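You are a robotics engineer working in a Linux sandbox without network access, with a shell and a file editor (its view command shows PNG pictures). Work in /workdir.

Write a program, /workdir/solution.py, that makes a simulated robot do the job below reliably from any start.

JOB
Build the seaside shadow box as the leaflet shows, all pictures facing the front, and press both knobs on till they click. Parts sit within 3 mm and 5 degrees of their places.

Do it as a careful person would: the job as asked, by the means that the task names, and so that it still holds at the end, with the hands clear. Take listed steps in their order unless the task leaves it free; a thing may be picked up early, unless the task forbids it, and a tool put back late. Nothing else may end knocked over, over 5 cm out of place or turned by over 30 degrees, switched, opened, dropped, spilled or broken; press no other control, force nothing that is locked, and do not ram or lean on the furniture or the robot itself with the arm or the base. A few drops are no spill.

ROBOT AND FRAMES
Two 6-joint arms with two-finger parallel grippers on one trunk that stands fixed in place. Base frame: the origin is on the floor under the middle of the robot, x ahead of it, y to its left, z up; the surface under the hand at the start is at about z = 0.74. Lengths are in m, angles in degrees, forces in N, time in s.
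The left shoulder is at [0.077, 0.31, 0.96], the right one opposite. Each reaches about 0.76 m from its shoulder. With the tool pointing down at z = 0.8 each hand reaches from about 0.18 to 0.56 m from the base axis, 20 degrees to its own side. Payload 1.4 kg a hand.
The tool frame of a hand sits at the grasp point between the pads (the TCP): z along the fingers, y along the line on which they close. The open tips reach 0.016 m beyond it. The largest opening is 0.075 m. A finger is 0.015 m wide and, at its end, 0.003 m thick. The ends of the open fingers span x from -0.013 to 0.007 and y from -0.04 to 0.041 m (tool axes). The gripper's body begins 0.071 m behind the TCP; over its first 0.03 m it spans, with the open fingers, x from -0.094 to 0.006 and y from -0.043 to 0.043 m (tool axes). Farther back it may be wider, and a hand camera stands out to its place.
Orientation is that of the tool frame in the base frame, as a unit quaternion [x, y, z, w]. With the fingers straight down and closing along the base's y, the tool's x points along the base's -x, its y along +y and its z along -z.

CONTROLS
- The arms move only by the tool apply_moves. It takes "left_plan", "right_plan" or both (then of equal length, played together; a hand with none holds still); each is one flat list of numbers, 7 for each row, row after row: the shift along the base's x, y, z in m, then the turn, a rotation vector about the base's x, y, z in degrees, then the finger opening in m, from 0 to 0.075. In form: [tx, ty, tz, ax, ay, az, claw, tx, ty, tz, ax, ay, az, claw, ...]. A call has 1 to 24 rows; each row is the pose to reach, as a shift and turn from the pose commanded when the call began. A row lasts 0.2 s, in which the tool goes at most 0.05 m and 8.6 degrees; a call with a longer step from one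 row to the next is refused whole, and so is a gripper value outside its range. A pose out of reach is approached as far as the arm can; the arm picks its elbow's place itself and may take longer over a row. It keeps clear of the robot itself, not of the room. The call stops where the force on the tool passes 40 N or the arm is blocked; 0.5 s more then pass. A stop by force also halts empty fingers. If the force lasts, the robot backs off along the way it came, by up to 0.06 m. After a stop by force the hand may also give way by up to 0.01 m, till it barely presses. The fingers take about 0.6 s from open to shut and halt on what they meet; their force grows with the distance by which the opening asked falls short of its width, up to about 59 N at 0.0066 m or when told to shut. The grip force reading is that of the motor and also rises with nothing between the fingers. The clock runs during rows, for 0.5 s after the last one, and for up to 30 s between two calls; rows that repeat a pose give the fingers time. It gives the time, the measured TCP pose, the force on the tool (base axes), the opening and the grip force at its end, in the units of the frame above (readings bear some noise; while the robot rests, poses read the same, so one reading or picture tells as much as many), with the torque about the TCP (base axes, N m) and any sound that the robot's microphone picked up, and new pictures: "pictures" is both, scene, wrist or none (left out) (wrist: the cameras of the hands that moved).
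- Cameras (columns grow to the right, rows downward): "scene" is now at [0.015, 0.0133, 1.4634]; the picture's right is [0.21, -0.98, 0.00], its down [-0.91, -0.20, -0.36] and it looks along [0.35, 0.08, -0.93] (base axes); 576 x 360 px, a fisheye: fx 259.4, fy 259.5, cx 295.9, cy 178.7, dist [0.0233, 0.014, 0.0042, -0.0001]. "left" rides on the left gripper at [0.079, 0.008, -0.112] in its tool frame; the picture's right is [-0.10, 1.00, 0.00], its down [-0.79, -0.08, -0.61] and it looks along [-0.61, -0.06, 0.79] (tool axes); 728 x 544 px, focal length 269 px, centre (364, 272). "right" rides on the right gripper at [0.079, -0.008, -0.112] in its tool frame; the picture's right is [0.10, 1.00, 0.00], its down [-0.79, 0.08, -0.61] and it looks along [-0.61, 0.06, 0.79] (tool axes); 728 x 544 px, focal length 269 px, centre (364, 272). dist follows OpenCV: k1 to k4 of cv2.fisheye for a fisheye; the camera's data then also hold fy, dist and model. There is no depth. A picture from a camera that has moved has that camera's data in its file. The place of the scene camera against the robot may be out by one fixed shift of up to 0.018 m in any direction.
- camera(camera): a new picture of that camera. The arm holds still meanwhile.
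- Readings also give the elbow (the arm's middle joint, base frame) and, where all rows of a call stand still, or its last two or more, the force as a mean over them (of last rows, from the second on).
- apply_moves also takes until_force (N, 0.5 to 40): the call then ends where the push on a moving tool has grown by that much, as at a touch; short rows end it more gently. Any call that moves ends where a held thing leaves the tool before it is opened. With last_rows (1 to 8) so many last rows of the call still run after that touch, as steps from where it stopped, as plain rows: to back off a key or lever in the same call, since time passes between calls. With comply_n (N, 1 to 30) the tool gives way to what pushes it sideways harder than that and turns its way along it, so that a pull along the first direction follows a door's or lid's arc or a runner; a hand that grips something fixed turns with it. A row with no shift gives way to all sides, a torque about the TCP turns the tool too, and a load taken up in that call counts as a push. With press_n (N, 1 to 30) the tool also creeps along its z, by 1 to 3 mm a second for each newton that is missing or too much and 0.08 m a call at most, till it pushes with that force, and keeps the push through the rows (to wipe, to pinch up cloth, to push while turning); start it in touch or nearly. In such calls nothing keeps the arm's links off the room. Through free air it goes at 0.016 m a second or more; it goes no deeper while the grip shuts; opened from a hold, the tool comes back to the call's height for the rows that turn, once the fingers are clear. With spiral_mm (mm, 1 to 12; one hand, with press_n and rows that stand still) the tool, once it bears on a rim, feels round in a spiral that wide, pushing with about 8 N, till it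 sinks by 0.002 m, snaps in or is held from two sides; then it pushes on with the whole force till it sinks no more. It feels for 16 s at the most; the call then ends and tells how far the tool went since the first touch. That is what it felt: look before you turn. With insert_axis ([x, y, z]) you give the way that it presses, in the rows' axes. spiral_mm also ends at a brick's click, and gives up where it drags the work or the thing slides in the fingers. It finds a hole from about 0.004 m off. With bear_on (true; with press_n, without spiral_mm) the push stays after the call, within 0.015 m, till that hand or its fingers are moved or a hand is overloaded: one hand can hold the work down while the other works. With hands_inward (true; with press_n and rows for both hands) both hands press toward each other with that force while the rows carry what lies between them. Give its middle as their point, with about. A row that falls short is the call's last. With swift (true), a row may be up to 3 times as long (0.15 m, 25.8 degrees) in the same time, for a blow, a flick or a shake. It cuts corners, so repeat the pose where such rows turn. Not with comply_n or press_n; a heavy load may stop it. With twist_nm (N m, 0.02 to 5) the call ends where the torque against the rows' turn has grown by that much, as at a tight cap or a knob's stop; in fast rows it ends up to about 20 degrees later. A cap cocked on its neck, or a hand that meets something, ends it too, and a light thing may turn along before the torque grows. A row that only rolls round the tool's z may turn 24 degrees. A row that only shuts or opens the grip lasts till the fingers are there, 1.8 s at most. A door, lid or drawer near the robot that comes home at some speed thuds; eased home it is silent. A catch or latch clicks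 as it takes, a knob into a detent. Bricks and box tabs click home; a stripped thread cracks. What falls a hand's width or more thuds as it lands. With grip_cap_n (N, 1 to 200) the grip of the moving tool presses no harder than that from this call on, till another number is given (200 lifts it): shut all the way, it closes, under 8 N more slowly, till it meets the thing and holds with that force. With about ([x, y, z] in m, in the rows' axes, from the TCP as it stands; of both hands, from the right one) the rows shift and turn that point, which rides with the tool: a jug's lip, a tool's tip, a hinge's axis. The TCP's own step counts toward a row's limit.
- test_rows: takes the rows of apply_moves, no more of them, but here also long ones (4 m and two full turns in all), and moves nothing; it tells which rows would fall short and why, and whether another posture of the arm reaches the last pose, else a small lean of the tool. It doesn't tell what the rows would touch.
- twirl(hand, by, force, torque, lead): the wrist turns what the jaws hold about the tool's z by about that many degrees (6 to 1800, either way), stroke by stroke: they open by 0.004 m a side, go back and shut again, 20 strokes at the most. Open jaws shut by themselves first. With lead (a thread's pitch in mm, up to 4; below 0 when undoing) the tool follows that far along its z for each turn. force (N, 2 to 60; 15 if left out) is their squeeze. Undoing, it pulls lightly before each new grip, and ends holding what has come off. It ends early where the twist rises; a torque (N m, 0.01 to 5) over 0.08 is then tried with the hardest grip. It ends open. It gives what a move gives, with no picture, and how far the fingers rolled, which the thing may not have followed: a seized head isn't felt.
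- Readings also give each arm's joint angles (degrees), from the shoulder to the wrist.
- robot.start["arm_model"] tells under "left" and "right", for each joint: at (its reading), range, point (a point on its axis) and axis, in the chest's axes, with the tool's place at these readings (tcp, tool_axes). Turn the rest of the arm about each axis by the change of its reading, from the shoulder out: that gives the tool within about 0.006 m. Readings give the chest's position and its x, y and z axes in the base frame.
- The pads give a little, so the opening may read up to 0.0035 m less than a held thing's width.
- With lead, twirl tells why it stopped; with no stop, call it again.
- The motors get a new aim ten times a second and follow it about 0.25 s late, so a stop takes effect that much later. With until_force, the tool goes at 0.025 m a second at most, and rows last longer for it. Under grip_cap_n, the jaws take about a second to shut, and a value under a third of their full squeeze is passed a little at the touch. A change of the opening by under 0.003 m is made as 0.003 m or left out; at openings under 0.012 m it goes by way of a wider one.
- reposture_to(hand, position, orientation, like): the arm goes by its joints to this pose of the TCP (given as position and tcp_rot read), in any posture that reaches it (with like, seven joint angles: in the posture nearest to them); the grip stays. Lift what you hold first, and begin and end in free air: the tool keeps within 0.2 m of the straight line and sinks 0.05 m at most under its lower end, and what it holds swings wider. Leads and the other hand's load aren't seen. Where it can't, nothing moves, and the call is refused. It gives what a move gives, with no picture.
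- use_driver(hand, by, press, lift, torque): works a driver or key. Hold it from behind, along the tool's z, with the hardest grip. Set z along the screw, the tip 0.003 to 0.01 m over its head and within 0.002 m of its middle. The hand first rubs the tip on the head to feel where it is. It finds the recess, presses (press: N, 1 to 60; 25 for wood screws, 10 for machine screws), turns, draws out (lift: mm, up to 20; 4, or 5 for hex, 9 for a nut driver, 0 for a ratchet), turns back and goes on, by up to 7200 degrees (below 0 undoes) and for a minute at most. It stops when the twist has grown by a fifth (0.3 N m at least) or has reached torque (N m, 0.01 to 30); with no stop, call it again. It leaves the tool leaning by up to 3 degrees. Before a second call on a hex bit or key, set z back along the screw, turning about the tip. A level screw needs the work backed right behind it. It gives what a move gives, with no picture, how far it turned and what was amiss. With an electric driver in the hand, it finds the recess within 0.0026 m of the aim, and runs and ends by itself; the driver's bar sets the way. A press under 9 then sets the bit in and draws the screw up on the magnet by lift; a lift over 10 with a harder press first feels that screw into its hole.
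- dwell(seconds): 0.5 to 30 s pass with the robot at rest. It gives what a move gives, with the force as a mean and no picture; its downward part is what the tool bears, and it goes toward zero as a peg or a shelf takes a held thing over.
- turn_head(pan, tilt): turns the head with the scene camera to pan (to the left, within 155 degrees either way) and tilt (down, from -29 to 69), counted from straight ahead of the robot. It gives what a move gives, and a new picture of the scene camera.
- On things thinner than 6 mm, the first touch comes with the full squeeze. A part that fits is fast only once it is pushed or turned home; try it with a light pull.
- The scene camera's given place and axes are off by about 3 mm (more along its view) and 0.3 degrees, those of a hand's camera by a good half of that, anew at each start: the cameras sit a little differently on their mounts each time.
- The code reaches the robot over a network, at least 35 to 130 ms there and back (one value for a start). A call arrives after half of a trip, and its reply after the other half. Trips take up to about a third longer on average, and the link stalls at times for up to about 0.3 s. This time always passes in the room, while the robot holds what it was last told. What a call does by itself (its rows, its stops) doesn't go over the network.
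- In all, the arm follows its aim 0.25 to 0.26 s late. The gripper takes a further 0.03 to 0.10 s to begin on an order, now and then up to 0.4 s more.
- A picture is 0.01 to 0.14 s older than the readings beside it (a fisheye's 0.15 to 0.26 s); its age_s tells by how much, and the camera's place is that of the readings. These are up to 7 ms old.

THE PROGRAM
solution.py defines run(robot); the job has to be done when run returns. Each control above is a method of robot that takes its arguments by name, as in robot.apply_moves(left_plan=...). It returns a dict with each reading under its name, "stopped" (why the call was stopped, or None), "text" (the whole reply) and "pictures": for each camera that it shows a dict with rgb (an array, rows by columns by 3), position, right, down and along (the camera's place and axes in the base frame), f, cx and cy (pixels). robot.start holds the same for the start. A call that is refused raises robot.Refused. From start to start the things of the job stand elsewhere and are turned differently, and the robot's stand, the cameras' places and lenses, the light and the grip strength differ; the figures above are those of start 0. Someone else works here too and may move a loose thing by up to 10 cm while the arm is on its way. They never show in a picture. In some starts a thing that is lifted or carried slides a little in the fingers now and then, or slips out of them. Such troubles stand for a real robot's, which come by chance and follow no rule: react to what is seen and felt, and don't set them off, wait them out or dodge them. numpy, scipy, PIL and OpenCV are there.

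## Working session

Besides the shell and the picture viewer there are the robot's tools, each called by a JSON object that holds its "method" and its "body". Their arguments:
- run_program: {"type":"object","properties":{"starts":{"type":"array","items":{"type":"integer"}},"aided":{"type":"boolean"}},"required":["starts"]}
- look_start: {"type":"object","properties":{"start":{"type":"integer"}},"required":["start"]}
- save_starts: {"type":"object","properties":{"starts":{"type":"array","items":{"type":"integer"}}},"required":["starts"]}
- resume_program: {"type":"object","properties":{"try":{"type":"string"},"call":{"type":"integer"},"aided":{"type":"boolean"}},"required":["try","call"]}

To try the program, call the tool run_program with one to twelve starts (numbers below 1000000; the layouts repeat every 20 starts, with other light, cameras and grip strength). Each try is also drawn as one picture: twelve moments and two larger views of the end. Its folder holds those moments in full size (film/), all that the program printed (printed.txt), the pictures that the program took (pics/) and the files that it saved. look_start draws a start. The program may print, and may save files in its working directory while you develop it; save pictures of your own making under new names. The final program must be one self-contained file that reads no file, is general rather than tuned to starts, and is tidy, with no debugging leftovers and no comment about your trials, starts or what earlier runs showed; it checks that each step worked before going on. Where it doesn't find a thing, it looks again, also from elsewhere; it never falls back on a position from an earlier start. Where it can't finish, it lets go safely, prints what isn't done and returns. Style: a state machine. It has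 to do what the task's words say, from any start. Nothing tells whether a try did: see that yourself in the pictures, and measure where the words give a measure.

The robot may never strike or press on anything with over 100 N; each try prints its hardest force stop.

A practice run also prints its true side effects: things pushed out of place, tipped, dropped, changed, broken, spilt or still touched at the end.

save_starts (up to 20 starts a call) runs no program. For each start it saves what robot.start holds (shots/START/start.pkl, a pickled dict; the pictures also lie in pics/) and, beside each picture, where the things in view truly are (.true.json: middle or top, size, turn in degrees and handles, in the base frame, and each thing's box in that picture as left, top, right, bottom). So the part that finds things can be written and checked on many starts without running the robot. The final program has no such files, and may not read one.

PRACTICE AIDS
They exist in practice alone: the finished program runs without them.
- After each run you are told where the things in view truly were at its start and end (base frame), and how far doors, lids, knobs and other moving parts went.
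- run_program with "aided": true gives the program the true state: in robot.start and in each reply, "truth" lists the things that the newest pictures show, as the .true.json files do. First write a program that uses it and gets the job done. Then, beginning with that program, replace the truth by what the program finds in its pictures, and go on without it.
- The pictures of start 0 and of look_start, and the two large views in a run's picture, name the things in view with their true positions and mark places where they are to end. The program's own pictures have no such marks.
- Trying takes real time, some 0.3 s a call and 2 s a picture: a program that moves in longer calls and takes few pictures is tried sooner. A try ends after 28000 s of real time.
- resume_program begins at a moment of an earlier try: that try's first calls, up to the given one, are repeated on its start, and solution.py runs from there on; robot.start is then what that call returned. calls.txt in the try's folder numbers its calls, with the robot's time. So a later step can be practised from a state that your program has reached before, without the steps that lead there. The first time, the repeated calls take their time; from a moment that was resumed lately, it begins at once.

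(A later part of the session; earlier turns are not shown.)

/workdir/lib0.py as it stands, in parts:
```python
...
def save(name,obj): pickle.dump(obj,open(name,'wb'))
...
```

View /workdir/runs/052_start319/film.png

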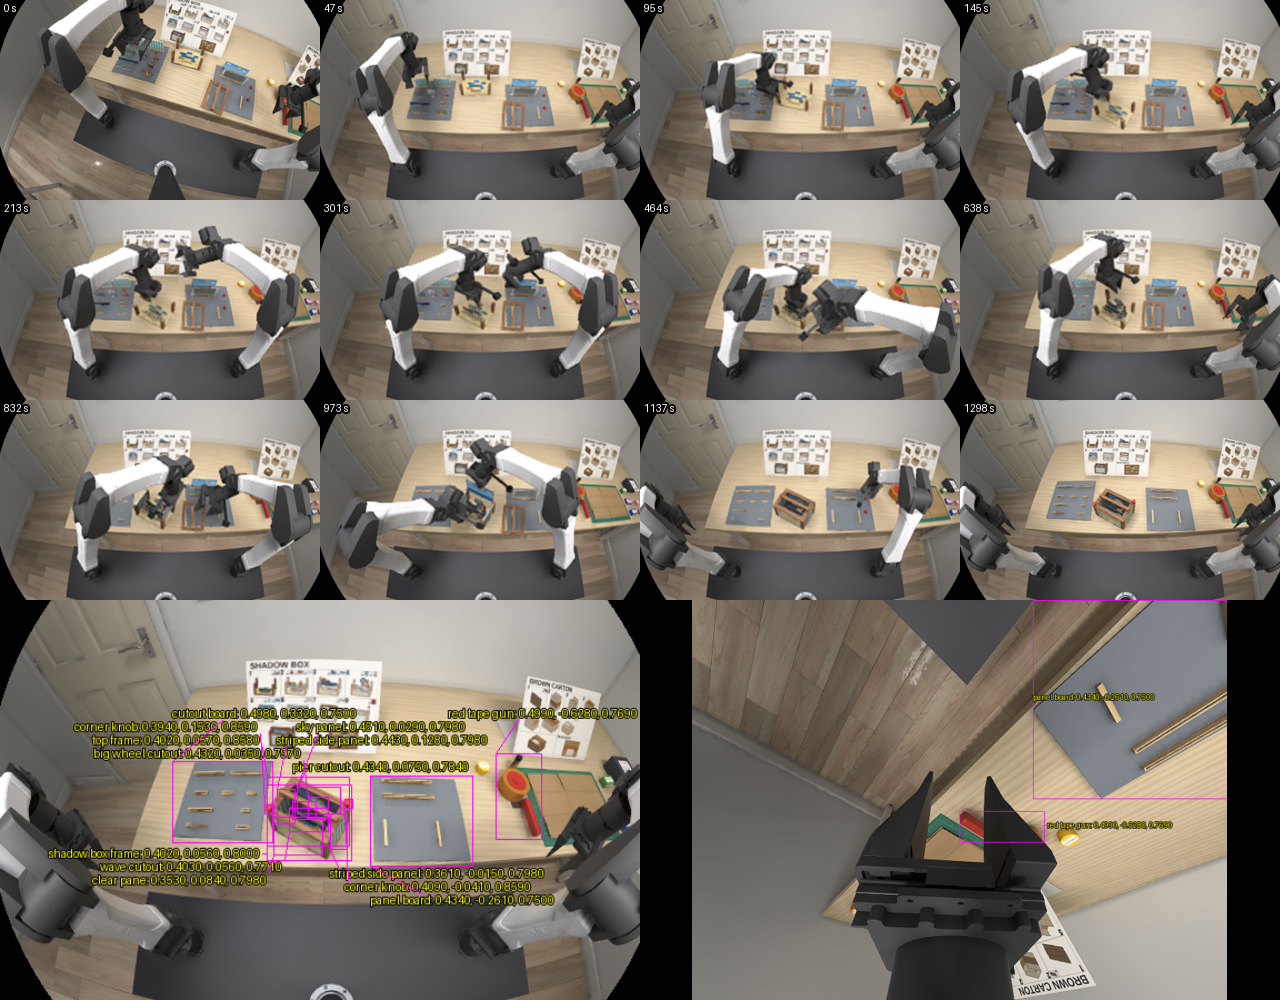

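View /workdir/runs/052_start323/film.png

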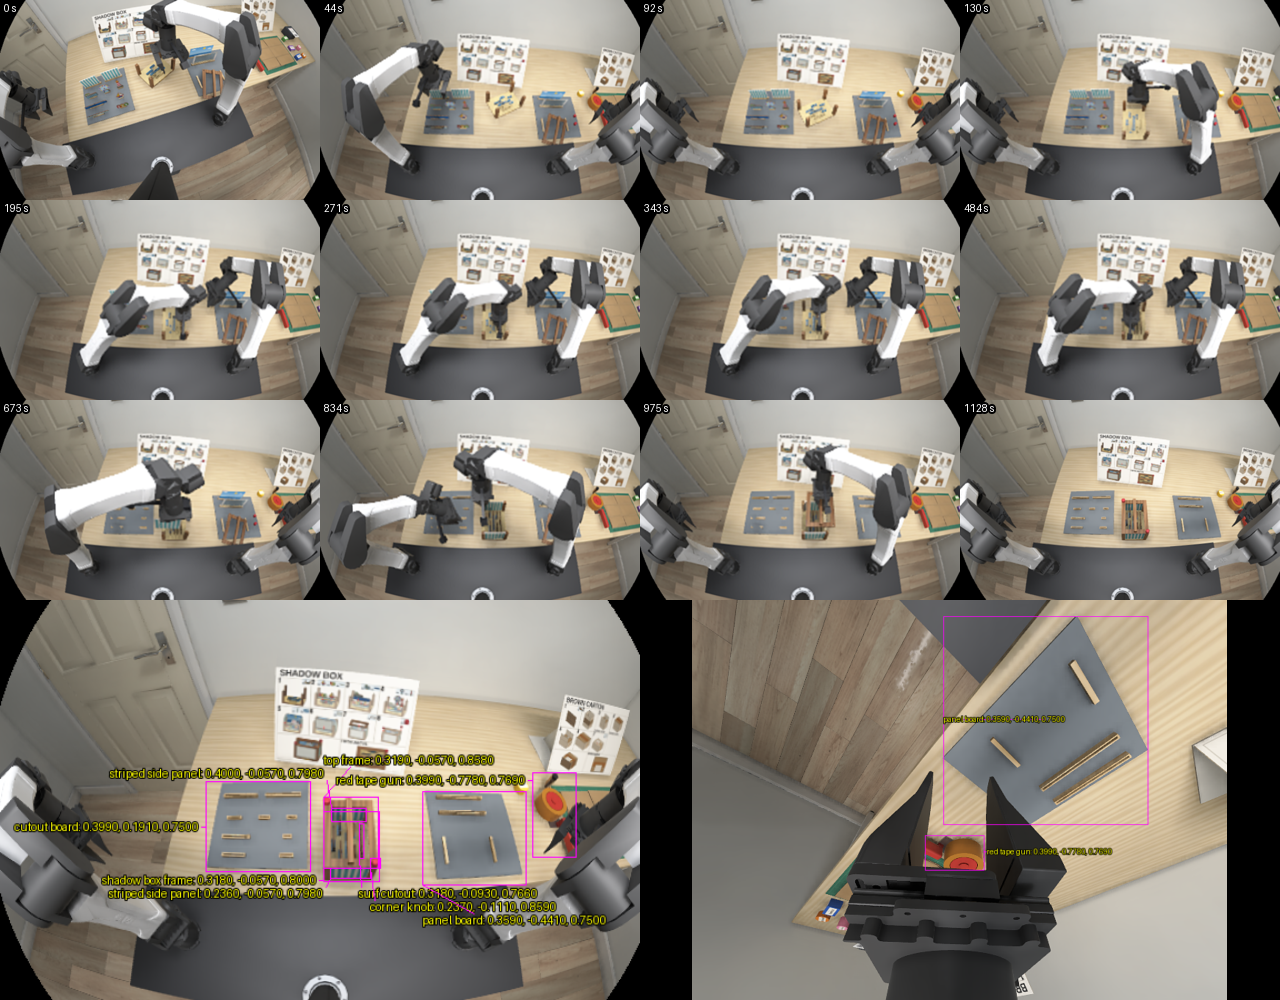

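```bash
cd /workdir && python3 -c "
from PIL import Image
o=Image.new('RGB',(1456,1088))
for i,f in enumerate(('052_start319/pics/554_left','052_start319/pics/578_right','052_start323/pics/503_left','052_start323/pics/527_right')):
    o.paste(Image.open('runs/%s.png'%f).convert('RGB'),((i%2)*728,(i//2)*544))
o.save('/tmp/h4.png')"
```

```text
(no output)
```

View /tmp/h4.png

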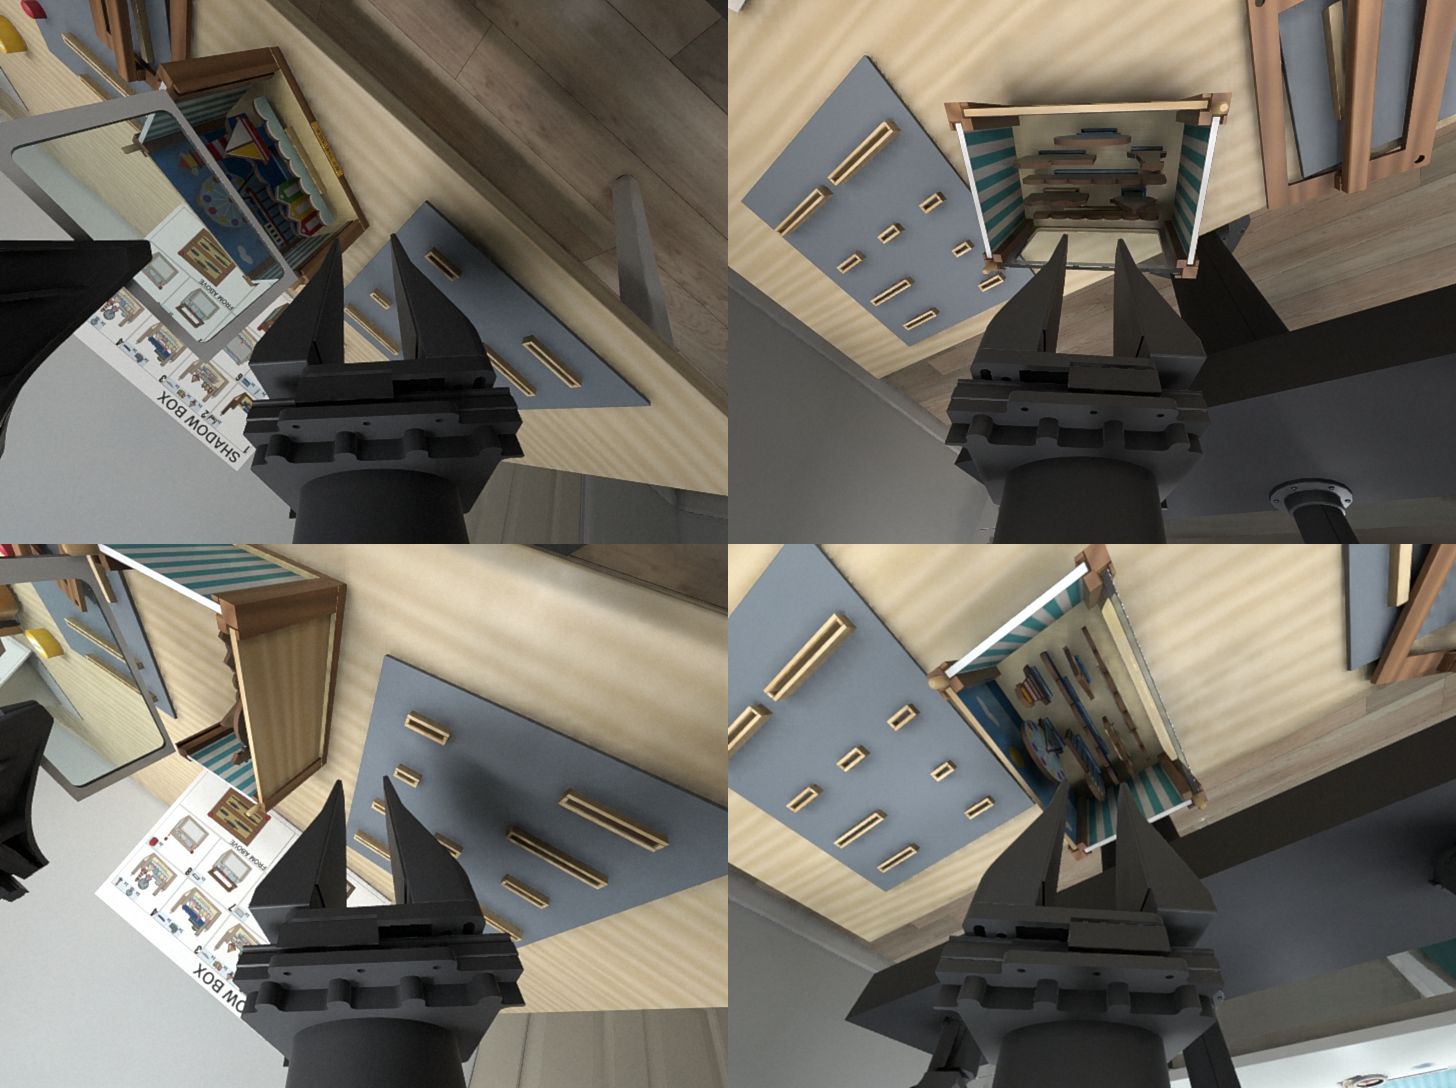

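```bash
cd /workdir && md5sum solution.py runs/051_start304/solution.py runs/052_start323/solution.py && grep -n -E "^(import|from) " solution.py && (grep -n -E "truth|\bopen\(|pickle|imread|np\.load|imwrite|\.save\(" solution.py || echo "no file or truth access") && python3 -m py_compile solution.py
```

```text
f72ddd1d2ea8f521ee0361898820486c  solution.py
f72ddd1d2ea8f521ee0361898820486c  runs/051_start304/solution.py
f72ddd1d2ea8f521ee0361898820486c  runs/052_start323/solution.py
2:import contextlib
3:import itertools
4:import operator
6:import cv2
7:import numpy as np
8:from scipy.spatial.transform import Rotation
no file or truth access
```

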